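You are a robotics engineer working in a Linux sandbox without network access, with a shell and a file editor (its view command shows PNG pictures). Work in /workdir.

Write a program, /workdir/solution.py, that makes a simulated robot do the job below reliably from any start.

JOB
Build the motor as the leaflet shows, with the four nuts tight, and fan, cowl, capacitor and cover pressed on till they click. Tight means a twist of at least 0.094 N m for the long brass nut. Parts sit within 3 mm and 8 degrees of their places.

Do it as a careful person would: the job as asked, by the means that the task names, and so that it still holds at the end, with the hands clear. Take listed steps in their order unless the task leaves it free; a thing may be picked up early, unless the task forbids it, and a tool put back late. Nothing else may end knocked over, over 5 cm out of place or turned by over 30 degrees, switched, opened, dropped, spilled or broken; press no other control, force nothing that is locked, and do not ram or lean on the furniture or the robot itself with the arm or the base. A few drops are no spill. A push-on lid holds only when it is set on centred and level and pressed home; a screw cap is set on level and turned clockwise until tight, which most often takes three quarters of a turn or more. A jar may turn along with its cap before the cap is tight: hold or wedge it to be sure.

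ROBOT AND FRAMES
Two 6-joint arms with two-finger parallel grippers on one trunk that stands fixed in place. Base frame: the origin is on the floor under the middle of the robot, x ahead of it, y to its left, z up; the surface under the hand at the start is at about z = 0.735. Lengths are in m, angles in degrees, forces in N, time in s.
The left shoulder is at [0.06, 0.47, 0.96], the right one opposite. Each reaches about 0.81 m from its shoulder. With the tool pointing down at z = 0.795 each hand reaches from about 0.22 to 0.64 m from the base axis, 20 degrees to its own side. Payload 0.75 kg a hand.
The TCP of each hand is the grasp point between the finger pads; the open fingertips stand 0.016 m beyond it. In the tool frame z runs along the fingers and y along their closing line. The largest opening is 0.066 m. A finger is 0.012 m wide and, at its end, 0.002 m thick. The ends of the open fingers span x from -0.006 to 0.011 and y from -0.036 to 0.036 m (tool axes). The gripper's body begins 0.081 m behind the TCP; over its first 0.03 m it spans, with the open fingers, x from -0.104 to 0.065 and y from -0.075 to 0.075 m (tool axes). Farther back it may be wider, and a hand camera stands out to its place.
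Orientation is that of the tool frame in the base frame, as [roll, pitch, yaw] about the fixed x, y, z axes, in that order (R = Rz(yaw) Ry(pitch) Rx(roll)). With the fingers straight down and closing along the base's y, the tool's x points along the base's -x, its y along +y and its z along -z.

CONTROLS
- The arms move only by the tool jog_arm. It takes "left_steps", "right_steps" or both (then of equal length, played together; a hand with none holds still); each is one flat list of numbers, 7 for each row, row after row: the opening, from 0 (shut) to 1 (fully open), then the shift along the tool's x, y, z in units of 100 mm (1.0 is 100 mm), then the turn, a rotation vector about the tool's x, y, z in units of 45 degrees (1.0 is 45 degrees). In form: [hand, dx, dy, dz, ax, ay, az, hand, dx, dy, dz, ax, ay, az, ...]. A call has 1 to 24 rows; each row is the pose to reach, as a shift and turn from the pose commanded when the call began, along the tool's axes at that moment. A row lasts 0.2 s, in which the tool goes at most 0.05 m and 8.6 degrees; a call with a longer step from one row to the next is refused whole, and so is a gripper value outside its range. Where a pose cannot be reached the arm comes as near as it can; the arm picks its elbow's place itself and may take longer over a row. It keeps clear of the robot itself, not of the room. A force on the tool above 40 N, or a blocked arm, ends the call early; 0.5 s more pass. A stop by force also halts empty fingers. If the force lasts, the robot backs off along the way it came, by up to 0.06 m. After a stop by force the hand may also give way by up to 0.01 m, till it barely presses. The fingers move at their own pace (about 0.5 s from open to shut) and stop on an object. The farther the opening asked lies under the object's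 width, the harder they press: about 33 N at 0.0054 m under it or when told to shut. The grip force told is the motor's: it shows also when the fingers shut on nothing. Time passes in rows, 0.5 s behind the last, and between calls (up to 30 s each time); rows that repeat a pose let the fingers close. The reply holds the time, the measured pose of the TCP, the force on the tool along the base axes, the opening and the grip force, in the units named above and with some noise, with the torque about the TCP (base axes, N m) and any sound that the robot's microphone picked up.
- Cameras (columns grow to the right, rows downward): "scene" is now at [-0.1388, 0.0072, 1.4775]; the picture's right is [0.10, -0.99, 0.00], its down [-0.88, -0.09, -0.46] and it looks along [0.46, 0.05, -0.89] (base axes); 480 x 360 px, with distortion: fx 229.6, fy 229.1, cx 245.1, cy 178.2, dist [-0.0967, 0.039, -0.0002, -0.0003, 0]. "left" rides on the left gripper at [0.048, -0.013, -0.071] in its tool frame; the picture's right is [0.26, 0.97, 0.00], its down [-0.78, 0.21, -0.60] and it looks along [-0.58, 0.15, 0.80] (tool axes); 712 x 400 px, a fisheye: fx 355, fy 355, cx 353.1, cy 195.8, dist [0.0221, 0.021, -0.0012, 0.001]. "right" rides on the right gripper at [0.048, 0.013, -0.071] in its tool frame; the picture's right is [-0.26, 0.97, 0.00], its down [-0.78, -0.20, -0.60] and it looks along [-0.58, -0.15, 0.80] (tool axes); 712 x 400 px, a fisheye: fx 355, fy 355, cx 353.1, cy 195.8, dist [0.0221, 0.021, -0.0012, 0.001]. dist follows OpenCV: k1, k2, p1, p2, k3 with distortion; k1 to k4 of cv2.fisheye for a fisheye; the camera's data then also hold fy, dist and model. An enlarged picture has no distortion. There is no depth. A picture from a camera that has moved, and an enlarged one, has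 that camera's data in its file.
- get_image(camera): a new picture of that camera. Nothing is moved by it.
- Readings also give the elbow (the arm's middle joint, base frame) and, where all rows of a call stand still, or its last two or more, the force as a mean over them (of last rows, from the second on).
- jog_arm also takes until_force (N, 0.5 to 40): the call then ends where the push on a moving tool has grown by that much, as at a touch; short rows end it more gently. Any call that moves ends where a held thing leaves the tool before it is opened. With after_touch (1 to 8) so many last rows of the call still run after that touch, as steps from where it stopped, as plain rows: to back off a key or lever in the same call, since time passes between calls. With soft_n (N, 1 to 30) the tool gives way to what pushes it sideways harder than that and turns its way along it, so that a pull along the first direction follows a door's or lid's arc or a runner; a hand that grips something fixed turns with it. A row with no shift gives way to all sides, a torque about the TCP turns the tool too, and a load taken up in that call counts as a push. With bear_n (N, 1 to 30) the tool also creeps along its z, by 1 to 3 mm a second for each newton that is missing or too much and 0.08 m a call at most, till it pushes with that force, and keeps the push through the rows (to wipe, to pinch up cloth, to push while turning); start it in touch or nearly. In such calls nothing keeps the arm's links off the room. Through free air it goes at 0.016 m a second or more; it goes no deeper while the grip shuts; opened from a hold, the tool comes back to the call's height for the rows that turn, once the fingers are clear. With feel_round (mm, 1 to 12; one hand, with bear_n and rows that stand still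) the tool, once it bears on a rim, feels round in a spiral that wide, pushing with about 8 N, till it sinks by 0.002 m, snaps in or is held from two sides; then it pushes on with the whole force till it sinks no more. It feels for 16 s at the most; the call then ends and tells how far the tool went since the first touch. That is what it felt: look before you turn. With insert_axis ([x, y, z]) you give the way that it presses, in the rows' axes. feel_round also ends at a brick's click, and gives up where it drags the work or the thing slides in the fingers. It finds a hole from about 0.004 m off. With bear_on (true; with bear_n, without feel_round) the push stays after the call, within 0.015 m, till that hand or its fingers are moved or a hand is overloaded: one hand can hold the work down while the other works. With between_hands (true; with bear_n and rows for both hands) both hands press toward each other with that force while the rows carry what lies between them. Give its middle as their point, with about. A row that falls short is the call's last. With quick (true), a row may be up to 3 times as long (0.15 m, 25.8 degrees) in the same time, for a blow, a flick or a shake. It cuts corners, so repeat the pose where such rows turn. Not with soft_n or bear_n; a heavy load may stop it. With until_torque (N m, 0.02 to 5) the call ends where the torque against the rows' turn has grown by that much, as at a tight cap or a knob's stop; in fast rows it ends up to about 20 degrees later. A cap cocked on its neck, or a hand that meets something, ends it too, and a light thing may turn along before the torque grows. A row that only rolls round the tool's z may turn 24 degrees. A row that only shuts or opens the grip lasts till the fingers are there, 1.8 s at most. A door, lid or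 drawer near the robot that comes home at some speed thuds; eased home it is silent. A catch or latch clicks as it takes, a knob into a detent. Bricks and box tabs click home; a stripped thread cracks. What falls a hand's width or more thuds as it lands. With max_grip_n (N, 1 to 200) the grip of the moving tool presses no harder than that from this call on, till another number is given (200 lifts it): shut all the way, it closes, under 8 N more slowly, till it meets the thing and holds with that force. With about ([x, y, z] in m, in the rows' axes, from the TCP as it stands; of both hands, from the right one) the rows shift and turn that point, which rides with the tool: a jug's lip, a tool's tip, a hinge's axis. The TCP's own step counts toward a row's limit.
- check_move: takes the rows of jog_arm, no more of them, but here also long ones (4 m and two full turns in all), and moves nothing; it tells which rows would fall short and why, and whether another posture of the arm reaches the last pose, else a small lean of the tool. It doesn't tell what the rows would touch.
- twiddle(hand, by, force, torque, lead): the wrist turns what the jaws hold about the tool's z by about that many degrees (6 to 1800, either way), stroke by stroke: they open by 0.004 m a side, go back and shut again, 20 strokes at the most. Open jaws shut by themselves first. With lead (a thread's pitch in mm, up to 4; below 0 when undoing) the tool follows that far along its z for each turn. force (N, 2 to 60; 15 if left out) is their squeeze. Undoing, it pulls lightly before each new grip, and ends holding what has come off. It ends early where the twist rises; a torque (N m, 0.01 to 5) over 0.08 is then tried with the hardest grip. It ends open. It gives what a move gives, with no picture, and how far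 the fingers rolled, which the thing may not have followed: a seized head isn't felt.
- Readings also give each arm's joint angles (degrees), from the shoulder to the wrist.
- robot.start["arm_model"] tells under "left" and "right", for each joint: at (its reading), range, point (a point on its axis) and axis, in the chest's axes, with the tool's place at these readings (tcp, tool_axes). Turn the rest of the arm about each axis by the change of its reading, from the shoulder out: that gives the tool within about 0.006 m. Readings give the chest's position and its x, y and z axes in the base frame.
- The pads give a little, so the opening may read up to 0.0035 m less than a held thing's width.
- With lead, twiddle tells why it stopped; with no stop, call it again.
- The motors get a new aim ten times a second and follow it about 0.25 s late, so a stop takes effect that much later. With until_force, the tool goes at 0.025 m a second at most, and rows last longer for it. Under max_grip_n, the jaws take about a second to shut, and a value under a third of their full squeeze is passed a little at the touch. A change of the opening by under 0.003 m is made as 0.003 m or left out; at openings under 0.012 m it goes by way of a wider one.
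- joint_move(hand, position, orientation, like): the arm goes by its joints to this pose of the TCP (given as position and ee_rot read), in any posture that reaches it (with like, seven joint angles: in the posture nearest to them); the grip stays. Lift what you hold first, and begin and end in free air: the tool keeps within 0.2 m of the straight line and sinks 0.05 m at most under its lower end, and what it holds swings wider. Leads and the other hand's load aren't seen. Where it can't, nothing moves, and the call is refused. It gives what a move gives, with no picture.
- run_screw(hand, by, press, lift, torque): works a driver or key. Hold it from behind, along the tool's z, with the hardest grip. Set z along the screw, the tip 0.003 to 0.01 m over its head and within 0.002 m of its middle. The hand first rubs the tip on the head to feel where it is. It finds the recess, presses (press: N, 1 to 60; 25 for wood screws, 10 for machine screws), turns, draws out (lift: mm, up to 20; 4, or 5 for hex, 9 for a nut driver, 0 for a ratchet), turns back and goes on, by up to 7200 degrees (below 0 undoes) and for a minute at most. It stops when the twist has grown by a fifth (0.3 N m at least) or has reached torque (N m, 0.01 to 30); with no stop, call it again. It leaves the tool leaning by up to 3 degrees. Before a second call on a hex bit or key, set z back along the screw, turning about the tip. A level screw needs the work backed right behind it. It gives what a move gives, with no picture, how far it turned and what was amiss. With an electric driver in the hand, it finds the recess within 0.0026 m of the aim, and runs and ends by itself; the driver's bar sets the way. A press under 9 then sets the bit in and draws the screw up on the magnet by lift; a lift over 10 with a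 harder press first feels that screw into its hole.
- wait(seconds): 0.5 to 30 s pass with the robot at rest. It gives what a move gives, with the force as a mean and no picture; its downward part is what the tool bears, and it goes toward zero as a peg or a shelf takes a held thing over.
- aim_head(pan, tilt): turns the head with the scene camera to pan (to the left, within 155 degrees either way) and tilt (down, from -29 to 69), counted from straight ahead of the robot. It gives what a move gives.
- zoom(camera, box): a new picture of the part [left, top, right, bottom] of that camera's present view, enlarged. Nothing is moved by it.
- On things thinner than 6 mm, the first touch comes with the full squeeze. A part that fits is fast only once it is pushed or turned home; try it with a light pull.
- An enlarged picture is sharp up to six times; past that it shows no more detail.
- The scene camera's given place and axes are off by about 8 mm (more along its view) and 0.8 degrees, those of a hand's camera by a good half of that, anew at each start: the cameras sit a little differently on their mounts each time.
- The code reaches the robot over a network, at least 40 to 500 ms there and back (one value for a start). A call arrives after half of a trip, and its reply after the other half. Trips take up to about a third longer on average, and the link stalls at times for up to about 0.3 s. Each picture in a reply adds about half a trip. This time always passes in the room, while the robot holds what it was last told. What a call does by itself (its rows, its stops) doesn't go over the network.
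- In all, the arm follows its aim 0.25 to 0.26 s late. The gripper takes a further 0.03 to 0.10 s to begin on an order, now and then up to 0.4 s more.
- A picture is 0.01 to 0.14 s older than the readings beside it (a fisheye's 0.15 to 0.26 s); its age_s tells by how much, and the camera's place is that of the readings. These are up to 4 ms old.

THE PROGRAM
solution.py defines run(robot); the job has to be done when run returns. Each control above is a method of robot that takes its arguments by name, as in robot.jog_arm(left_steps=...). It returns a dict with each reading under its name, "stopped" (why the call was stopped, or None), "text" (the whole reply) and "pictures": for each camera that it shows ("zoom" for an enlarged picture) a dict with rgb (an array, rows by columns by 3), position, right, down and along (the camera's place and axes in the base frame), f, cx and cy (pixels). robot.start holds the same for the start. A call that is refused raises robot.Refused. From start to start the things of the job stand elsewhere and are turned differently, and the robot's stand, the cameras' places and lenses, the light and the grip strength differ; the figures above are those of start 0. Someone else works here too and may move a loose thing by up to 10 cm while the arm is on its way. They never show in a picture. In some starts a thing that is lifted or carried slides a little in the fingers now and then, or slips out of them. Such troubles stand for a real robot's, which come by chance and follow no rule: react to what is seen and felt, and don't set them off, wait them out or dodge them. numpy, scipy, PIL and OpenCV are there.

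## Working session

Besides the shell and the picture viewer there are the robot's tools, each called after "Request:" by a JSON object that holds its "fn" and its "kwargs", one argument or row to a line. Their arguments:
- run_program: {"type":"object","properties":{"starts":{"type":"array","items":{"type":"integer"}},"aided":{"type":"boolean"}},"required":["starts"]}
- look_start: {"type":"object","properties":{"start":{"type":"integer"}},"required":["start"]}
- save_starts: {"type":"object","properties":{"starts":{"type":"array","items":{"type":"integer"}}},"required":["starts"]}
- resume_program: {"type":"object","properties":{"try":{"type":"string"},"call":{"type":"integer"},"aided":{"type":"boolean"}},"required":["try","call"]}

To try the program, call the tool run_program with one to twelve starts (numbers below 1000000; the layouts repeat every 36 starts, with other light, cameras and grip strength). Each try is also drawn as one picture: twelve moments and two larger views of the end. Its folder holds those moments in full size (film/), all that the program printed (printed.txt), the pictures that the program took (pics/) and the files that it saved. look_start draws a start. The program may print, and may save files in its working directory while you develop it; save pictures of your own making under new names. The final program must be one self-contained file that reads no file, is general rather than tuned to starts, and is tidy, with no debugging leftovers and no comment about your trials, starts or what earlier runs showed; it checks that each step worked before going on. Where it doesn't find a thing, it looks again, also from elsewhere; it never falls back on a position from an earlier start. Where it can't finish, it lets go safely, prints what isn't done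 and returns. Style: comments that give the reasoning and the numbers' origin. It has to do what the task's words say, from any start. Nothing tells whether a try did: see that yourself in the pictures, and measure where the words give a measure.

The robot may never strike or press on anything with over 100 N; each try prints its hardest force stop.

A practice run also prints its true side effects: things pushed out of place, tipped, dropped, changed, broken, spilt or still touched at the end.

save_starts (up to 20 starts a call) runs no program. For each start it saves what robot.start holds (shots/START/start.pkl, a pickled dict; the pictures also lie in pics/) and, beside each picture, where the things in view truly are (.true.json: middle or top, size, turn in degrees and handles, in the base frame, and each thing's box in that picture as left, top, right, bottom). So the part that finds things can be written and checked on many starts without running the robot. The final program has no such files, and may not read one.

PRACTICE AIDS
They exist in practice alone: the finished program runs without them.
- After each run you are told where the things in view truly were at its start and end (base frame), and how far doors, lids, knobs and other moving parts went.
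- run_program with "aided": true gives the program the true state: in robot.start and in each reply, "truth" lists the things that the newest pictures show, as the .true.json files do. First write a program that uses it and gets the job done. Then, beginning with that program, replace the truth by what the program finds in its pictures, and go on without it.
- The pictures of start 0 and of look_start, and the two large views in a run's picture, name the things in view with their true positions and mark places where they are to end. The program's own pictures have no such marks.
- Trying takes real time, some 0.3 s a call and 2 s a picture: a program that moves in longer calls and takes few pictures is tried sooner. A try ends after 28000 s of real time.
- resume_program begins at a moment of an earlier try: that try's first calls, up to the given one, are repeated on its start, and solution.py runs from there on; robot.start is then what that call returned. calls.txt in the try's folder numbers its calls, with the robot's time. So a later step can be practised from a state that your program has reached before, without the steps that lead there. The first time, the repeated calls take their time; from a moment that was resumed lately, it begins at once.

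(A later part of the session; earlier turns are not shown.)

```bash
cd /workdir && cat src/m3_shapes.py && sed -n 1,230p src/m5_plan.py
```

```text
def fingers(width):
    """Both fingers in the tool frame, `width` (m) apart. Only the three sharp outlines of each are edges."""
    shape, h = Shape(), width / MM / 2
    for s in (1, -1):
        shape.line((8.5, s * h, 16), (-1.25, s * h, 16), 10)
        shape.line((-1.25, s * h, 16), (-15.7, s * (h + 3.95), -24), 20)
        shape.line((8.5, s * (h + 2.1), 16), (14.5, s * (h + 15.2), -14), 20)
    return shape


def hand_solids(width):
    """What of a hand can hide things: the rail, the housing beside it and the fingers."""
    shape, h = Shape().prism(rectangle(28, 75, 0), -111, -81).prism(rectangle(38, 24, 0, (-66, 0)), -135, -84), width / 2
    for s in (1, -1):
        # Each face as a normal and a point on it: inner, outer, the two flanks, tip, root.
        faces = [((0, -s, -0.099), (0, s * h, 16 * MM)), ((0, s, 0.437), (0, s * (h + 2.1 * MM), 16 * MM)),
                 ((1, 0, 0.2), (8.5 * MM, 0, 16 * MM)), ((-1, 0, 0.361), (-1.25 * MM, 0, 16 * MM)),
                 ((0, 0, 1), (0, 0, 16 * MM)), ((0, 0, -1), (0, 0, -60 * MM))]
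        shape.hulls.append(np.array([[*unit(n), unit(n) @ p] for n, p in faces]))
    return shape


ROD, ROD_TOP, FLANGE_TOP, SEAT_TOP = 28.0, 131.9, 41.65, 51.2
CUP, CUP_TOP, BOX, BOX_TOP = (0, 72.0), 27.85, (0, -72.0), 33.5


def motor_base():
    shape = Shape().rounded_block(50, 95, 0, 8.1, 2.25, count=20).tube(0, 28, 0, 34)
    shape.loop(rectangle(36.85, 36.85, FLANGE_TOP), 14).loop(rectangle(36.85, 36.85, 34), 10)
    shape.prism(rectangle(36.85, 36.85, 0), 34, FLANGE_TOP)
    for x, y, _ in rectangle(ROD, ROD, 0):
        shape.wall(2.9, FLANGE_TOP + 2, ROD_TOP - 2, (x, y), 14).ring(2, ROD_TOP, (x, y), 10)
        shape.tube(0, 2.9, FLANGE_TOP, ROD_TOP - 1, (x, y))
    for x, y, _ in rectangle(40.05, 84.6, 0):  # bolt heads
        shape.ring(3.75, 11.05, (x, y), 10)
    shape.ring(25.4, 46.75).ring(23.6, 46.75).tube(23.6, 25.4, FLANGE_TOP, 46.75)  # spigot
    shape.ring(16.3, SEAT_TOP).ring(13.1, SEAT_TOP).tube(13.1, 16.3, FLANGE_TOP, SEAT_TOP).ring(6.5, 41.75, count=20)
    shape.ring(15.85, CUP_TOP, CUP, 24).ring(13.8, CUP_TOP, CUP, 24).wall(15.85, 8.1, CUP_TOP, CUP, 5)
    shape.tube(13.8, 15.85, 8.1, CUP_TOP, CUP)
    shape.loop(rectangle(24.95, 18.7, BOX_TOP, BOX)).loop(rectangle(22.4, 16.2, BOX_TOP, BOX), 6)
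    return shape.prism(rectangle(24.95, 18.7, 0, BOX), 8.1, BOX_TOP)


BASE = motor_base()


def hexagon(z):
    return [(7.45 * np.cos(a), 7.45 * np.sin(a), z) for a in np.radians(np.arange(0, 360, 60))]


def nut_shape():
    shape = Shape().prism(hexagon(0), 0, 18)
    for z in (0, 18):
        shape.loop(hexagon(z), 5).ring(3.35, z, count=18)
    for a, b in zip(hexagon(0), hexagon(18)):
        shape.line(a, b, 7)
    return shape


def rotor_shape():
    shape = Shape().ring(3.75, 127, count=20).ring(5, 125.8, count=20).wall(5, 88, 125, count=20).wall(5, 2, 32, count=12)
    shape.ring(6.9, 85.6, count=20).ring(8.4, 82, count=20).ring(14.25, 81.8).ring(14.4, 38.7).wall(15.4, 44, 77, count=16)
    return shape.tube(0, 5, 1, 125.8).tube(0, 14.25, 38.7, 81.8).tube(0, 15.4, 43.3, 77.3)


def shield_shape():
    shape = Shape().ring(5.9, 24, count=24).ring(25.6, 24).ring(26.6, 23.1).ring(29.9, 16).ring(29.9, 10.3)
    shape.wall(26.6, 16, 23, count=3).tube(5.9, 26.6, 3, 23.1).tube(5.9, 29.9, 10.3, 16).tube(5.9, 16.3, 0, 24)
    for x, y, _ in rectangle(ROD, ROD, 0):
        shape.ring(8, 16, (x, y), 20).ring(3.55, 16, (x, y), 14).ring(8, 10.3, (x, y), 20).tube(3.55, 8, 10.3, 16, (x, y))
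    return shape


def fan_shape():
    shape = Shape().ring(25, 1.5, count=60).ring(9, 13.1, count=30).ring(8.05, 14.1, count=30).tube(0, 25, 0, 1.5).tube(0, 9, 0, 13.1)
    for R in (rot_z(blade * 40 * DEG) for blade in range(9)):
        for side in (0.9, -0.9):
            shape.line(R @ [10, side, 12.4], R @ [24.8, side, 12.4], 5)
        shape.line(R @ [24.8, 0, 2], R @ [24.8, 0, 12.4], 3).prism(np.array(rectangle(7.9, 0.9, 0, (16.9, 0))) @ R.T, 0, 12.4)
    return shape


def cowl_shape():
    shape = Shape().ring(30, 0, count=60).wall(30, 0, 33, count=14).tube(27, 30, 0, 33).tube(0, 30, 31, 33)
    for r in (30, 27, 23.3, 21, 17.8, 15.5, 12.3, 10.1, 6.9):  # the grille
        shape.ring(r, 32.95, count=int(1.5 * r))
    return shape


def spring_shape():
    """A thin ring with three waves."""
    shape, a = Shape().tube(8.6, 12.7, 0.5, 1.5), np.arange(60) * 6 * DEG
    for r, wave in ((12.68, 0.47), (8.58, 0.40)):
        shape.edge(np.c_[r * np.cos(a), r * np.sin(a), 1 + wave * np.cos(3 * a)],
                    np.c_[-r * np.sin(a), r * np.cos(a), -3 * wave * np.sin(3 * a)], 0)
    return shape


# Colours as the logarithms of red and of blue over green, less those of the tray's wood (which takes out a
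# camera's colour cast); then a tolerance, and the least share of a part's picture that has the colour.
GREY, TEAL, BLACK = (-0.135, 0.265, 0.05, 0.14), (-0.64, 0.19, 0.15, 0.2), (-0.16, 0.33, 0.08, 0.4)
BRASS, GOLD, ORANGE = (0.22, -0.66, 0.2, 0.2), (0.05, -0.35, 0.1, 0.15), (0.5, -0.5, 0.15, 0.2)
BLUE_BAND = (-0.37, 0.82, 0.17, 0.04)


class Kind:
    """A kind of part, its frame at the middle of its foot.

    `fold`: its symmetry about z (0 if round). `grip`: the height of the fingertips when they hold it; if it is
    `flat`, that of their lower corners. `holds`: the ways to take it, each as the hand's heading (degrees, None
    for any), the width between the pads and how far ahead of the axis they touch. `squeeze`: the grip force.
    `weight`: in N, where it matters. `lies`: it can rest on its side.
    """

    def __init__(self, name, shape, colour, radius, height, grip, holds, fold=0, flat=False, squeeze=200, weight=0.0, lies=False):
        self.name, self.shape, self.colour, self.holds, self.fold = name, shape, colour, holds, fold
        self.flat, self.squeeze, self.weight, self.lies = flat, squeeze, weight, lies
        self.radius, self.height, self.grip = radius * MM, height * MM, grip * MM
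        self.middle, self.size = np.array([0, 0, self.height / 2]), np.hypot(self.radius, self.height / 2)
        round_ = np.arange(0, 360, 22.5) * DEG
        self.hull = np.vstack([shape.edges[shape.edges[:, 6] == 0, :3], shape.outline((0, 0, 1))[0]]
                              + [np.c_[x + r * np.cos(round_), y + r * np.sin(round_), np.full(16, z)]
                                 for x, y, _, r, low, high in shape.tubes for z in (low, high)])


SPRING = Kind("wave spring", spring_shape(), GOLD, 13, 2, -1.5, [(None, 25.4, 0)], fold=3, flat=True, squeeze=12)
BEARING = Kind("bearing", Shape().ring(12.75, 8, count=50).ring(11.05, 8, count=50).ring(7.07, 8).ring(5.85, 8, count=30)
               .ring(5.15, 7.25, count=30).ring(12.9, 0.6, count=50).wall(12.9, 1, 7.5, count=5).tube(5.15, 12.9, 0.6, 7.9),
               GREY, 13, 8, 4.8, [(None, 25.8, 0)], flat=True, squeeze=20)
STATOR = Kind("stator", Shape().ring(30, 72, count=70).ring(28, 72).ring(27, 71, count=60).ring(30, 0, count=70).ring(17.2, 56)
              .wall(30, 0, 72, count=24).tube(27, 30, 0, 71).tube(17.2, 27, 14, 56),
              TEAL, 30, 72, 62, [(None, 60, 0)], weight=4.3, lies=True)
ROTOR = Kind("rotor", rotor_shape(), GREY, 15.5, 127, 112, [(None, 10, 0)], weight=2.2, lies=True)
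SHIELD = Kind("top end shield", shield_shape(), GREY, 47.6, 24, 18.5, [(None, 53.2, 0)], fold=4, flat=True)
WASHER = Kind("washer", Shape().ring(7.35, 2).ring(3.55, 2, count=30).ring(7.5, 0.2).tube(3.55, 7.4, 0.2, 2),
              GREY, 7.5, 2, -3, [(None, 15, 0)], flat=True, squeeze=12)
NUT = Kind("nut", nut_shape(), BRASS, 7.5, 18, 11.5, [(0, 12.9, 0)], fold=6, lies=True)
SLINGER = Kind("slinger ring", Shape().ring(10, 5, count=50).ring(5.9, 5, count=30).ring(5.05, 4.3, count=30).ring(10, 0.1, count=50)
               .wall(10, 0, 5, count=3).tube(5.05, 10, 0.1, 5), ORANGE, 10, 5, 1.5, [(None, 20, 0)], flat=True, squeeze=12)
FAN = Kind("fan", fan_shape(), GREY, 25, 14, 5, [(None, 50, 0)], fold=9, flat=True, squeeze=20)
COWL = Kind("cowl", cowl_shape(), TEAL, 30, 33, 24, [(None, 60, 0)], squeeze=20, lies=True)
CAPACITOR = Kind("capacitor", Shape().ring(10.95, 52.3).ring(12.5, 50.9).ring(12.5, 40).ring(12.5, 30.1).ring(12.5, 1.5)
                 .wall(12.5, 2, 50, count=20).tube(0, 12.5, 1.5, 50.9),
                 BLUE_BAND, 12.5, 52.3, 40, [(None, 25, 0)], squeeze=20, lies=True)
COVER = Kind("cover", Shape().rounded_block(24.9, 18.9, 6.4, 16.4, 1.2, count=14).loop(rectangle(21.3, 15.3, 0.3), 8)
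             .prism(rectangle(21.3, 15.3, 0), 0.3, 6.4), BLACK, 31, 16.4, 9.5, [(0, 37.8, 0), (90, 49.8, 0)], fold=2, flat=True, squeeze=20)
KIT = {STATOR: 1, COWL: 1, COVER: 1, SHIELD: 1, FAN: 1, ROTOR: 1, CAPACITOR: 1, NUT: 4, BEARING: 2, SLINGER: 1, SPRING: 1, WASHER: 4}


class Part:
    def __init__(self, kind, T):
        self.kind, self.pose, self.fitted = kind, T, False

    @property
    def middle(self):
        return apply(self.pose, self.kind.middle)


# The kit's tray, 12 mm thick, with its holders at fixed places about the motor (mm).
TRAY, TABLE, TABLE_FRONT, LEAFLET = ((-175, -440), (155, 440)), -12 * MM, -230 * MM, 218 * MM
NESTS = [(SPRING, (-125, 160, 8)), (BEARING, (-125, 220, 6)), (BEARING, (-125, 280, 6)), (SLINGER, (85, 280, 6))]
NESTS += [(WASHER, (-130, -150 - 48 * k, 8)) for k in range(4)]
ROTOR_STAND = (-26, 277)


def fixtures():
    shape = Shape().tube(5.4, 19, 0, 34.6, ROTOR_STAND)
    for kind, (x, y, z) in NESTS:
        if kind in (SPRING, WASHER):
            shape.prism(rectangle(kind.radius / MM + 6, 0.42 * kind.radius / MM, 0, (x, y)), 0, z)
        else:
            shape.tube(0, 6, 0, z, (x, y))
    for y in (435, -435):  # handles
        shape.prism(rectangle(72, 10, 0, (-10, y)), 0, 40)
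    return shape


FIXTURES = fixtures()
# The tray's solid ends a little under its top, so that it hides nothing that lies on it.
TRAY_SHAPE = Shape().loop(rectangle(165, 440, 0, (-10, 0)), 60).prism(rectangle(163, 438, 0, (-10, 0)), -12, -1.5)
# ---------------------------------------------------------------- room for the hand

FINGERTIP = np.array([3.6, 0, 16]) * MM  # midway between the fingers' ends, in the tool frame
# Joint ranges with a margin; the elbow and the wrist's pitch are kept off their straight, singular positions.
LIMITS = np.array([[-170, -95, 26, -165, 10, -165], [170, 70, 160, 165, 112, 165]]) * DEG


def within_limits(q):
    # With the hand rolled over, its housing meets the forearm some 32 degrees sooner.
    return q is not None and (q >= LIMITS[0]).all() and (q <= LIMITS[1]).all() and q[4] <= LIMITS[1, 4] + 32 * DEG * np.cos(q[5])


def box_points(low, high, spacing):
    axes = [np.linspace(a, b, 2 + int((b - a) / spacing)) for a, b in zip(low, high)]
    grid = np.stack(np.meshgrid(*axes, indexing="ij"), -1).reshape(-1, 3)
    return grid[((grid == low) | (grid == high)).any(1)] * MM


def finger_points():
    """Points on the finger at +y when shut: a wedge that grows toward the hand."""
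    points = []
    for back in np.r_[0:20:2.5, 20:98:4]:
        grown = min(back, 68)
        x0, x1, y0, y1 = min(-3, -1.25 - 0.39 * grown), max(10.5, 8.5 + 0.24 * grown), 0.099 * grown, 2.1 + 0.437 * grown
        xs, ys = np.linspace(x0, x1, 3 + int((x1 - x0) / 4)), np.linspace(y0, y1, 2 + int((y1 - y0) / 4))
        points += [(x, y, 16 - back) for x in xs for y in ys if x in (x0, x1) or y in (y0, y1)]
    return np.array(points) * MM


FINGER_POINTS = finger_points()
# Rail, camera and the housing opposite it, as the robot's description bounds them.
BODY_POINTS = np.vstack([box_points((-28, -75, -111), (28, 75, -81), 6), box_points((28, -23, -105), (65, 23, -68), 6),
                         box_points((-104, -24, -135), (-28, 24, -84), 10), box_points((-35, -35, -230), (35, 35, -111), 18)])


def hand_points(width):
    finger = FINGER_POINTS + [0, width / 2, 0]
    return np.vstack([finger, finger * [1, -1, 1], BODY_POINTS])


def floor_under(points, margin=3 * MM):
    on_tray = (points[..., :2] > np.array(TRAY[0]) * MM - margin) & (points[..., :2] < np.array(TRAY[1]) * MM + margin)
    return np.where(on_tray.all(-1), 0, TABLE)


class Bench:
    """What stands where."""

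    def __init__(self, stand):
        self.parts = []
        self.base = np.eye(4)  # the motor base's pose; it creeps on the tray while it is worked on
        self.ceiling = TABLE  # during a search, anything may stand anywhere up to this height
        # The robot's own platform overhangs the near edge (the robot keeps 15 mm off it); the leaflet stands behind.
        self.fixed = [(BASE, self.base), (FIXTURES, np.eye(4)), (Shape().prism(rectangle(300, 900, 0, (-107, 0)), 770, 848), stand),
                      (Shape().prism(rectangle(50, 500, 0, (50, 0)), -20, 400), pose([0.25, 0, 0], rot_y(12 * DEG)))]

    def solids(self, but=()):
        return [(BASE, self.base)] + [(p.kind.shape, p.pose) for p in self.parts if p not in but]

    def loose(self, kind=None):
        return [p for p in self.parts if not p.fitted and kind in (None, p.kind)]

    def missing(self, kind):
        return KIT[kind] - sum(part.kind is kind for part in self.parts)

    def motor(self, but=()):
        """The base with all that is fitted, as one shape in the bench frame."""
        shape = Shape().add(BASE, self.base)
        for part in self.parts:
            if part.fitted and part not in but:
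                shape.add(part.kind.shape, part.pose)
        return shape

    def shift_motor(self, X):
        self.base[:] = X @ self.base
        for part in self.parts:
            if part.fitted:
                part.pose = X @ part.pose

    def room(self, points, but=(), floor=True):
        """The least distance from points to anything on the bench; 30 mm stands for any more."""
        gap = min(30 * MM, (points[:, 2] - np.maximum(floor_under(points), self.ceiling)).min() if floor else np.inf)
        low = points[points[:, 2] < 0.2]
        for shape, T in self.fixed:
            gap = min(gap, shape.distance(apply(inverse(T), low), gap).min(initial=gap))
        for part in self.parts:
            if part not in but:
                near = low[np.linalg.norm(low - part.middle, axis=1) < part.kind.size + gap]
                if len(near):
                    gap = min(gap, part.kind.shape.distance(apply(inverse(part.pose), near), gap).min())
        return gap


# ---------------------------------------------------------------- choosing grasps

def azimuth(arm, point):
    way = point - apply(arm.geometry.foot, SHOULDER[arm.side])
    return np.arctan2(way[1], way[0])


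def rest_joints(side):
    """The hand drawn back to its own side, above everything and out of the head camera's way."""
    return joints_for(side, pose(SHOULDER[side] + [0.28, 0, 0.10], tool_axes(0, 0)))


def lies(T):
    return tilt_of(T) > 60 * DEG


class Grasp:
    """The tool's pose in a part's frame, with the pads' distance when shut on it and when open.

    `twist` turns the part's frame as it rests into its frame as it is held.
    """

    def __init__(self, kind, heading, lean, width, ahead, height, twist=np.eye(4), cost=0.0):
        R = tool_axes(heading, lean)
        if kind.flat:  # a leaning finger touches with its lower corner, so that little of it reaches below the grip
            self.pad = FINGERTIP + [4.4 * MM * min(1, lean / (25 * DEG)), 0, 0]
        else:  # square to a round part's axis, the fingertips have to pass its widest place
            self.pad = FINGERTIP - UP * (4 if width < 40 * MM else 1.5) * MM * np.clip((abs(np.sin(lean)) - 0.75) / 0.2, 0, 1)
        self.tool = pose(rot_z(heading) @ [ahead, 0, height] - R @ self.pad, R)
        self.heading, self.lean, self.width, self.height, self.twist, self.cost = heading, lean, width, height, twist, cost
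        self.style = (lean, width, ahead, height)
        self.wide = min(Arm.JAWS, width + 12 * MM)
        self.loose = min(Arm.JAWS, width + 5 * MM)


class Tamp(Grasp):
    """The fingertips, `width` apart, on a part's top. When they lean, they touch it with their lowest corners."""

    def __init__(self, kind, lean, width):
        super().__init__(kind, 0, lean, width, 0, kind.height)
        self.pad = FINGERTIP + [6.5 * MM * min(1, lean / (8 * DEG)), 0, 0]
        self.tool[:3, 3] = kind.height * UP - self.tool[:3, :3] @ self.pad
        self.loose = width


def grasps(kind, T, makeshift):
    """The grasps that come at a part at T from above: the usual ones, or else makeshifts for a part in a bad place."""
    holds, heights, twists = kind.holds, [kind.grip], [np.eye(4)]
    leans = np.arange(0, 61 if tilt_of(T) < 5 * DEG else 91, 2.5 if makeshift else 5)
    if lies(T):
        leans = np.arange(-150, 151, 5 if makeshift else 10)
        if kind is not ROTOR:  # held near its middle, it does not swing
            heights = [0.65 * kind.height, 0.5 * kind.height][:1 + makeshift]
        if kind is NUT:  # it lies on a flat, so it is taken across the corners; and either end may be the top
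            holds, twists = [(30, 14.9, 0)], [np.eye(4), pose([0, 0, kind.height], rot_x(np.pi))]
    elif kind is NUT and T[2, 3] < TABLE / 2 and makeshift:  # on the table it may stand close to the tray's edge
        heights = [15 * MM]
    elif T[2, 3] < 4 * MM:  # off its holder, a thin ring cannot be reached under
        heights = [max(kind.grip, 0.4 * MM)]
    if makeshift and not lies(T):
        if kind in (COVER, NUT):  # the jaws square it up as they shut
            twists = [pose(R=rot_z(angle * DEG)) for angle in (range(-20, 21, 10) if kind is COVER else range(-25, 31, 5))]
        elif not kind.fold or kind is SHIELD:  # friction holds it by a chord on the near side, up to 10 degrees off
            holds = [(None, width * np.cos(angle), -width / 2 * np.sin(angle)) for _, width, _ in holds for angle in np.array([0, 5, 10]) * DEG]
    for (heading, width, ahead), lean, twist in itertools.product(holds, leans * DEG, twists):
        for turn in (np.arange(0, 360, 7.5 if heading is None else 360 / kind.fold) + (heading or 0)) * DEG:
            up = T[2, :3] @ twist[:3, :3] @ tool_axes(turn, lean)
            if up[2] < -0.45 and abs(up[1]) < (0.15 if lies(T) else 0.45):
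                cost = (max(np.arccos(min(-up[2], 1)), 0 if lies(T) else lean) / (30 * DEG)) ** 2
                cost += makeshift * (1 + (3 * abs(yaw_of(twist)) if twist[2, 2] > 0 else 0) + (30 * -ahead / width if heading is None else 0))
                yield from (Grasp(kind, turn, lean, width * MM, ahead * MM, height, twist, cost) for height in heights)


def backed(T, by):
    return shifted(T, -by * T[:3, 2])


def strain(arm, poses):
    """How awkward the postures for these tool poses are; infinite if one cannot be reached."""
    worst = 0.0
    for T in poses:
        q = arm.geometry.joints(T)
        if not within_limits(q):
            return np.inf
        # The hand follows its command badly near the shoulder's stop, with a nearly straight elbow or wrist, and
        # with a much rolled forearm.
        _, shoulder, elbow, roll, pitch, spin = q / DEG
        worst = max(worst, max(0, shoulder - 67) / 2 + max(0, 52 - elbow) / 11 + max(0, 34 - elbow) / 6
                    + max(0, 30 - pitch) / 12 + (roll / 70) ** 2 + (spin / 160) ** 2)
    return worst


def can_lift(arm, q, weight, margin=0.2):
    """The shoulder's motor is at its limit when gravity pulls the joint 2.5 degrees from its command."""
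    return q is not None and (not weight or arm.sag(q, weight)[1] < (2.5 - margin) * DEG)


def crowding(gap, enough, least):
    return np.inf if gap < least else 6 * max(0, 1 - gap / enough) ** 2


LOOK_FROM = 45 * MM  # how far the open hand stands back from a part to look at it


def approach(bench, arm, part, T, grasp):
    """The cost of getting the open hand round a part to T, and whether it has to come straight down for that."""
    hand = hand_points(grasp.wide)
    at_grasp = apply(T, hand)
    # The finger's points lie 2 mm outside its true corners, so they may seem to touch the floor.
    if ((at_grasp[:, 2] - floor_under(at_grasp)).min() < (-2 if part.kind.flat else 0.5 - 2.5 * np.sin(tilt_of(T))) * MM
            or part.kind.shape.distance(apply(grasp.tool, hand)).min() < 1.5 * MM):
        return np.inf, False

    def cramp(poses):
        return max(crowding(bench.room(apply(X, hand), [part], floor=False), 10 * MM, 2.5 * MM) + strain(arm, [X]) for X in poses)

    there = cramp([T, shifted(T, 15 * MM * UP)])
    if there == np.inf:
        return there, False
    return min((max(there, cramp([backed(T, LOOK_FROM / 2), backed(T, LOOK_FROM)])), False),
               (max(there, cramp([shifted(T, 30 * MM * UP)])) + 2.5, True))


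def way_out(bench, arm, part, T, grasp):
    """The shortest level shift after which a part taken with the tool at T can be raised, or None.

    A heavy part far out has to be drawn nearer first, and one beside the robot's platform away from it.
    """
    points = np.vstack([hand_points(grasp.width)[::2], apply(inverse(grasp.tool), part.kind.hull)])

    def clear(shifts):
        return all(bench.room(apply(shifted(T, shift), points), [part], floor=False) > 2 * MM for shift in shifts)

    weight = part.kind.weight
    for margin, far in itertools.product((0.2, 0.05) if weight else [0], np.arange(0, 201, 20) * MM):
        for turn in np.array([180, 160, 200, 135, 225, 90, 270, 45, 315, 0] if far else [0]) * DEG:
            shift = rot_z(azimuth(arm, T[:3, 3]) + turn) @ [far, 0, 0]
```

```bash
cd /workdir && sed -n 230,600p src/m5_plan.py
```

```text
            shift = rot_z(azimuth(arm, T[:3, 3]) + turn) @ [far, 0, 0]
            q = arm.geometry.joints(shifted(T, shift + 25 * MM * UP))
            if (within_limits(q) and can_lift(arm, q, weight, margin)
                    and clear(shift * gone / far + (3 if weight else 15) * MM * UP for gone in np.arange(20 * MM, far + MM, 10 * MM))
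                    and clear(shift + height * MM * UP for height in (40, 70, 100))):
                return shift
    return None


def place_crowding(bench, part, grasp, poses, rise):
    hand = hand_points(grasp.loose)
    gap = 30 * MM
    # The fingertips may end just above what the part sits on, so the test begins a little higher.
    for T, height in itertools.product(poses, np.linspace(3.5 * MM, rise, 2 + int(rise / (20 * MM)))):
        gap = min(gap, bench.room(apply(shifted(T, height * UP), hand), [part]))
        if gap < 1 * MM:
            break
    return crowding(gap, 5 * MM, 1 * MM)


class Goal:
    """A place for a part on `site`, with the heights (mm) of its foot: clear of everything, first able to touch,
    where it is let go, and home.

    `within`: how well it has to be aimed. `caught`: once below this it cannot go astray. `slack`: how far above home
    it may stay. `fold`: the symmetry of the fit, as for a Kind. `tamps`: the openings with which fingertips can press
    on the part. `clicks`: it is a push fit. `onto`: the goal of a part that it goes over, and that may lean.
    """

    def __init__(self, site, kind, at, clear, entry, release, home, within=0.9, caught=None, slack=1.2, fold=0, tamps=(),
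                 clicks=False, onto=None):
        self.site, self.kind, self.at, self.fold = site, kind, np.array(at) * MM, fold
        self.clear, self.entry, self.release, self.home = clear * MM, entry * MM, release * MM, home * MM
        self.within, self.caught, self.slack = within * MM, (caught or max(entry - 2.5, release + 2)) * MM, slack * MM
        self.tamps, self.clicks, self.onto = tamps, clicks, onto
        self.part, self.plan, self.stuck = None, None, False  # the part that has been let go here, and how

    def pose(self, z, R=np.eye(3)):
        return self.site @ set_down(self.kind, R, self.at, z)

    def attitudes(self, grasp):
        """The ways in which the part may be turned here, each with a cost."""
        if self.fold and not isinstance(grasp, Tamp):
            return [(0.0, rot_z(yaw * DEG)) for yaw in np.arange(0, 360, 360 / self.fold)]
        return [(0.0, rot_z(yaw * DEG - grasp.heading)) for yaw in np.arange(0, 360, 7.5)]

    def prospect(self, R):
        """What is still to be done for a part that is left here."""
        return 0.0


class Spot(Goal):
    """A free place on the tray where a part is set down, to be taken up again with a better grip.

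    `outlook` gives the cost of going on from a resting pose.
    """

    def __init__(self, kind, at, lying, outlook):
        super().__init__(np.eye(4), kind, at / MM, 25, 0, 0, 0)
        self.lying, self.outlook, self.known = lying, outlook, {}

    def attitudes(self, grasp):
        # Let go at up to 0.6 of the angle at which it would tip over, a part rocks back upright.
        most = min(0.6 * np.arctan(min(self.kind.radius, 30 * MM) / (self.kind.height / 2)), 30 * DEG) * (self.kind is not NUT)
        tips = [(0, np.pi / 2), (0, -np.pi / 2)] if self.lying else [(3 * share ** 2, share * most) for share in {0, 0.5, 1} if most or not share]
        hinge = unit(grasp.tool[:3, 1] * [1, 1, 0])
        return [(cost, rot_z(yaw - grasp.heading) @ rot(hinge * tip)) for cost, tip in tips
                for yaw in np.arange(0, 360, 30 if self.lying else 15) * DEG]

    def rest(self, R):
        """The pose in which the part ends when let go in the attitude R."""
        return self.pose(0, on_side(self.kind, np.arctan2(R[1, 2], R[0, 2])) if self.lying else rot_z(yaw_of(R)))

    def prospect(self, R):
        key = round(np.arctan2(R[1, 2], R[0, 2]) / (30 * DEG)) % 12 if self.lying else 0
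            self.known[key] = self.outlook(self.rest(R))


class Plan:
    """A way to move a part: it is taken (`from_above`, or along the fingers), drawn out by `drag` and left at `goal`
    in the attitude R."""

    def __init__(self, cost, part=None, goal=None, arm=None, grasp=None, R=None, from_above=False, drag=None):
        self.cost, self.part, self.goal, self.arm, self.grasp, self.R = cost, part, goal, arm, grasp, R
        self.from_above, self.drag = from_above, drag
        self.turned = 0  # how many rows of a stroke the hand has turned a nut

    def __bool__(self):
        return bool(self.cost < np.inf)

    @property
    def pick(self):
        """The tool's pose as it takes the part."""
        return self.part.pose @ self.grasp.twist @ self.grasp.tool

    def tool(self, z, turn=0.0):
        """The tool's pose with the part at the height z, turned clockwise by `turn`."""
        return self.goal.pose(z, rot_z(-turn) @ self.R) @ self.grasp.tool


def cheapest(plans):
    return min(plans, key=lambda plan: plan.cost, default=Plan(np.inf))


def plan_placing(bench, arm, part, grasp, goal, heights=None, sweep=0.0):
    """The best way to have a part at a goal, given how it is held: at these heights, and turned by up to `sweep`."""
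    options, heights = [], heights or [goal.release]
    for cost, R in goal.attitudes(grasp):
        there = [goal.pose(z, rot_z(-turn) @ R) @ grasp.tool for turn in sorted({0, sweep / 2, sweep}) for z in heights]
        above = goal.pose(goal.clear, R) @ grasp.tool
        cost += 2 * strain(arm, there + [above])
        if cost < np.inf:
            options.append((cost + 3 * (not can_lift(arm, arm.geometry.joints(above), part.kind.weight, 0.05)), R, there))
    best = Plan(np.inf)
    for cost, R, there in sorted(options, key=lambda option: option[0]):
        if cost >= best.cost:
            break
        cost += place_crowding(bench, part, grasp, there, goal.clear - heights[0])
        if cost < best.cost:
            best = cheapest([best, Plan(cost + goal.prospect(R), part, goal, arm, grasp, R)])
    return best


def plan_touch(bench, arms, goal, grasp_at, heights, sweep=0.0):
    """The best way to get at the part that has been left at a goal; `grasp_at` gives the grasp for a lean."""
    best = Plan(np.inf)
    for lean, arm in itertools.product(np.arange(0, 61, 5) * DEG, arms):
        cost = (lean / (30 * DEG)) ** 2
        if cost < best.cost:
            plan = plan_placing(bench, arm, goal.part, grasp_at(lean), goal, heights, sweep)
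            plan.cost += cost
            best = cheapest([best, plan])
    return best


def plan_move(bench, arms, part, start, goal, makeshift=False):
    """The best way to take a part from the pose `start` to a goal in one go."""
    options, placings, best = [], {}, Plan(np.inf)
    for grasp in grasps(part.kind, start, makeshift):
        T = start @ grasp.twist @ grasp.tool
        options += [(grasp.cost + strain(arm, [T]), arm, grasp, T) for arm in arms]
    for least, arm, grasp, T in sorted(options, key=lambda option: option[0]):
        # Grasps that differ only by a turn which the goal allows are set down alike.
        key = (arm, grasp.style, round(grasp.heading / DEG, 1) % (360 / goal.fold) if goal.fold else 0)
        if least + (placings[key].cost if key in placings else 0) >= best.cost:
            continue
        cost, from_above = approach(bench, arm, part, T, grasp)
        if cost + grasp.cost >= best.cost:
            continue
        if key not in placings:
            placings[key] = plan_placing(bench, arm, part, grasp, goal)
        placing = placings[key]
        cost += grasp.cost + placing.cost
        drag = way_out(bench, arm, part, T, grasp) if cost < best.cost else None
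        if drag is not None:
            R = placing.R @ rot_z(placing.grasp.heading - grasp.heading)
            best = cheapest([best, Plan(cost + np.linalg.norm(drag) / (60 * MM), part, goal, arm, grasp, R, from_above, drag)])
    return best


def room_on_tray(bench, part, lying):
    """A grid of places on the tray, and the gap that would stay round a part at each."""
    grid = np.array([(x, y, 15) for x in range(-140, 121, 20) for y in range(-380, 381, 20)]) * MM
    room = np.min([shape.distance(apply(inverse(T), grid * [1, 1, level]), 0.2)
                   for shape, T in bench.solids([part]) + bench.fixed[1:3] for level in (0.1, 1)], axis=0)
    room = np.minimum(room, np.minimum(grid[:, :2] - np.array(TRAY[0]) * MM, np.array(TRAY[1]) * MM - grid[:, :2]).min(1) + 10 * MM)
    return grid, room - (part.kind.size if lying else part.kind.radius)


def free_spots(bench, part, arms, lying):
    """Places on the tray with room for a part and a leaning hand: the best near each arm, and the best for both."""
    grid, room = room_on_tray(bench, part, lying)
    # A hand that points down is at ease about 0.42 m from its shoulder, and at its end 0.2 m farther.
    beyond = [np.linalg.norm((grid - apply(arm.geometry.foot, SHOULDER[arm.side]))[:, :2], axis=1) - 0.42 for arm in arms]
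    unease = [(far / 0.1) ** 2 + 30 * (far > 0.2) for far in beyond]
    tight = np.where(room > 12 * MM, (np.maximum(0, 70 * MM - room) / (20 * MM)) ** 2, np.inf)
    picks = {np.argmin(tight + cost) for cost in unease + [np.max(unease, axis=0)]}
    return [grid[k, :2] for k in picks if tight[k] < np.inf]


def plan_putting_down(bench, arm, grasp):
    """The nearest free place where an arm can set its load down just as it hangs."""
    part = arm.load
    grid, room = room_on_tray(bench, part, lies(part.pose))
    for at in grid[np.argsort(np.linalg.norm(grid - part.middle, axis=1) + 20 * np.maximum(0, 20 * MM - room))]:
        R = rot_z(azimuth(arm, at) - azimuth(arm, part.middle)) @ part.pose[:3, :3]
        plan = Plan(0, part, Spot(part.kind, at[:2], lies(part.pose), None), arm, grasp, R)
        if strain(arm, [plan.tool(0), plan.tool(25 * MM)]) < np.inf and place_crowding(bench, part, grasp, [plan.tool(0)], 25 * MM) < np.inf:
            return plan
    raise Trouble(f"there is no place to set the {part.kind.name} down")


def plan_via_spot(bench, arms, part, goal, plan_to):
    """The best of the plans that `plan_to` gives for free spots, counting what then remains to reach the goal."""
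    def onward(T):
        return 3 + (plan_move(bench, arms, part, T, goal).cost if goal else 0)

    def standing(at):
        return Spot(part.kind, at, False, onward)

    def lying(at):
        def outlook(T):
            cost = onward(T)
            return cost if cost < np.inf or not stands else 3 + plan_move(bench, arms, part, T, standing(at)).cost
        return Spot(part.kind, at, True, outlook)

    stands = part.kind is not ROTOR  # the rotor cannot stand on its tip
    best = cheapest(plan_to(standing(at)) for at in free_spots(bench, part, arms, False) if stands)
    for at in free_spots(bench, part, arms, True) if part.kind.lies else ():
        best = best or plan_to(lying(at))
    return best


def plan_part(bench, arms, part, goal, good_enough):
    """The first move that brings a part to a goal: straight there if that is easy, else by way of a free spot."""
    best = Plan(np.inf)
    for makeshift in (False, True):
        def plan_to(target):
            return plan_move(bench, arms, part, part.pose, target, makeshift)

        if goal and best.cost > good_enough:
            best = cheapest([best, plan_to(goal)])
        if best.cost > good_enough:
            staged = plan_via_spot(bench, arms, part, goal, plan_to)
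            best = staged if staged.cost < best.cost - 1 else best
        good_enough = 18
    return best


def plan_job(bench, arms, parts, goal, good_enough):
    """The first move toward getting one of the parts to a goal, be it to clear a neighbour out of the way."""
    best = cheapest(plan_move(bench, arms, part, part.pose, goal) for part in parts)
    for part in parts:
        if best.cost > good_enough:
            best = cheapest([best, plan_part(bench, arms, part, goal, good_enough)])
    for part, other in itertools.product(parts, bench.loose()):
        if not best and other is not part and np.linalg.norm(other.middle - part.middle) < 0.15:
            bench.parts.remove(other)
            helps = plan_part(bench, arms, part, goal, 30)
            bench.parts.append(other)
            if helps:
                best = plan_part(bench, arms, other, None, 12)
    return best


# ---------------------------------------------------------------- ways through the air

def drawn_in(arm, T):
    """Joint angles for T, or for the nearest pose toward the shoulder to which the arm can lift its load."""
    toward = rot_z(azimuth(arm, T[:3, 3])) @ [1, 0, 0]
    for back in np.arange(0, 200, 10) * MM:
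        q = arm.geometry.joints(shifted(T, -back * toward))
        if can_lift(arm, q, arm.load.kind.weight if arm.load else 0) and q[2] > LIMITS[0, 2]:
            return q
    return None


def route(bench, arm, goal, points, but=()):
    """Joint angles to swing through, so that `points` (tool frame) get to `goal` well clear of everything."""
    start, tool = arm.q, arm.geometry.tool
    ends = [apply(tool(q), points) for q in (start, goal)]
    ends_room = [bench.room(P, but) for P in ends]

    def spare(a, b):
        moved = np.linalg.norm(apply(tool(a), points) - apply(tool(b), points), axis=1).max()
        least = np.inf
        for q in np.linspace(a, b, 3 + int(moved / (12 * MM)))[1:-1]:
            P = apply(tool(q), points)
            # In a fast swing the hand strays by 15 mm; near the ends it is slow, and may be as near as the ends are.
            needed = min(15 * MM, *(room - 1 * MM + 0.15 * np.linalg.norm(P - end, axis=1).max() for room, end in zip(ends_room, ends)))
            least = min(least, bench.room(P, but) - needed)
            if least < -10 * MM:
                break
        return least

    def raised(q, by):
        return drawn_in(arm, shifted(tool(q), by * UP))

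    def swung_up(q, by):  # a stretched arm rises only by its shoulder
        reach = np.linalg.norm((tool(q)[:3, 3] - apply(arm.geometry.foot, SHOULDER[arm.side]))[:2])
        return q - [0, by / reach, 0, 0, 0, 0] if can_lift(arm, q, arm.load.kind.weight if arm.load else 0, 0.05) else None

    def ways():
        lows, heights = [P[:, 2].min() for P in ends], np.array([60, 110, 160, 200, 260, 320]) * MM
        yield []
        for height, rises in itertools.product(heights, itertools.product((raised, swung_up), repeat=2)):
            yield [rise(q, height - low) for rise, q, low in zip(rises, (start, goal), lows) if height > low + 10 * MM]
        chance = np.random.default_rng(0)
        for height in np.tile(heights[3:], 14):  # out of a tight corner by some step aside, and then up
            steps = [arm.geometry.joints(shifted(tool(q), chance.uniform([-0.06, -0.06, 0], [0.03, 0.06, 0.06]))) for q in (start, goal)]
            steps = [step if within_limits(step) else q for step, q in zip(steps, (start, goal))]
            yield [steps[0], *(swung_up(q, max(0, height - low)) for q, low in zip(steps, lows)), steps[1]]

    best = (-np.inf, None)
    for vias in ways():
        path, room = [start] + [q for q in vias if q is not None] + [goal], np.inf
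        for a, b in zip(path, path[1:]):
            room = min(room, spare(a, b)) if room > best[0] else room
        if room >= 0:
            return path[1:]
        best = max(best, (room, path[1:]), key=lambda option: option[0])
    if best[0] < -6 * MM:
        raise Trouble(f"no clear way for the {arm.side} hand")
    return best[1]


# ---------------------------------------------------------------- places to look from

def arm_points(arm, q=None):
    """A thinned-out cloud of an arm's hand and forearm."""
    q = arm.q if q is None else q
    tool = arm.geometry.tool(q)
    wrist = apply(tool, [0, 0, -WRIST_TO_TCP])
    back = -rot_z(q[0]) @ rot_y(q[1] + q[2]) @ UP * FOREARM
    return np.vstack([apply(tool, hand_points(arm.JAWS)[::12]), wrist + np.linspace(0, 1, 12)[:, None] * back])


def apart(A, B):
    return np.sqrt(((A[:, None] - B) ** 2).sum(-1).min())


def viewpoint(bench, arm, part, blockers=(), keep_off=None, beside=None):
    """Joint angles from which the hand camera sees a part well, or None.

    `keep_off`: points to stay away from. `beside`: another eye, from whose line of sight this one is to differ.
    """
    middle, options, hand = part.middle, [], hand_points(arm.JAWS)[::2]
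    toward = azimuth(arm, middle)
    blockers = [(shape, inverse(T)) for shape, T in [*bench.solids([part]), *blockers]]
    for turn, steep, far in itertools.product(np.arange(-75, 76, 15) * DEG, np.arange(20, 71, 10) * DEG, (0.15, 0.19, 0.24, 0.31)):
        sight = rot_z(toward + turn) @ [np.sin(steep), 0, -np.cos(steep)]
        eye = middle - sight * (far + part.kind.size)
        postures = []
        for off_axis in np.array([18, 30, 42]) * DEG:  # the camera sees between the fingers from 5 to 60 degrees
            R = tool_axes(toward + turn, steep - off_axis)
            T = pose(eye - R @ arm.eye[:3, 3], R)
            postures.append((strain(arm, [T]), off_axis, T))
        cost, _, T = min(postures, key=lambda posture: posture[:2])
        if cost < np.inf:
            cost = 0.4 * cost + 8 * far + np.abs(arm.geometry.joints(T) - arm.q).max() / 4
            if beside is not None:
                cost += 4 * (sight @ unit(middle - beside)) ** 2
            options.append((cost, T, eye))
    best = (np.inf, None)
    for cost, T, eye in sorted(options, key=lambda option: option[0]):
        if cost >= best[0]:
            break
        local = apply(inverse(part.pose), eye)
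        P = part.kind.shape.outline(local)[0]
        P = apply(part.pose, P[~part.kind.shape.hides(P, local, 0.1 * MM)])
        hidden = np.any([shape.hides(apply(back, P), apply(back, eye), -0.5 * MM) for shape, back in blockers], axis=0)
        cost += 6 * hidden.mean()
        if cost < best[0] and bench.room(apply(T, hand)) > 20 * MM:
            q = arm.geometry.joints(T)
            if keep_off is None or apart(arm_points(arm, q), keep_off) > 55 * MM:
                best = (cost, q)
    return best[1]
```

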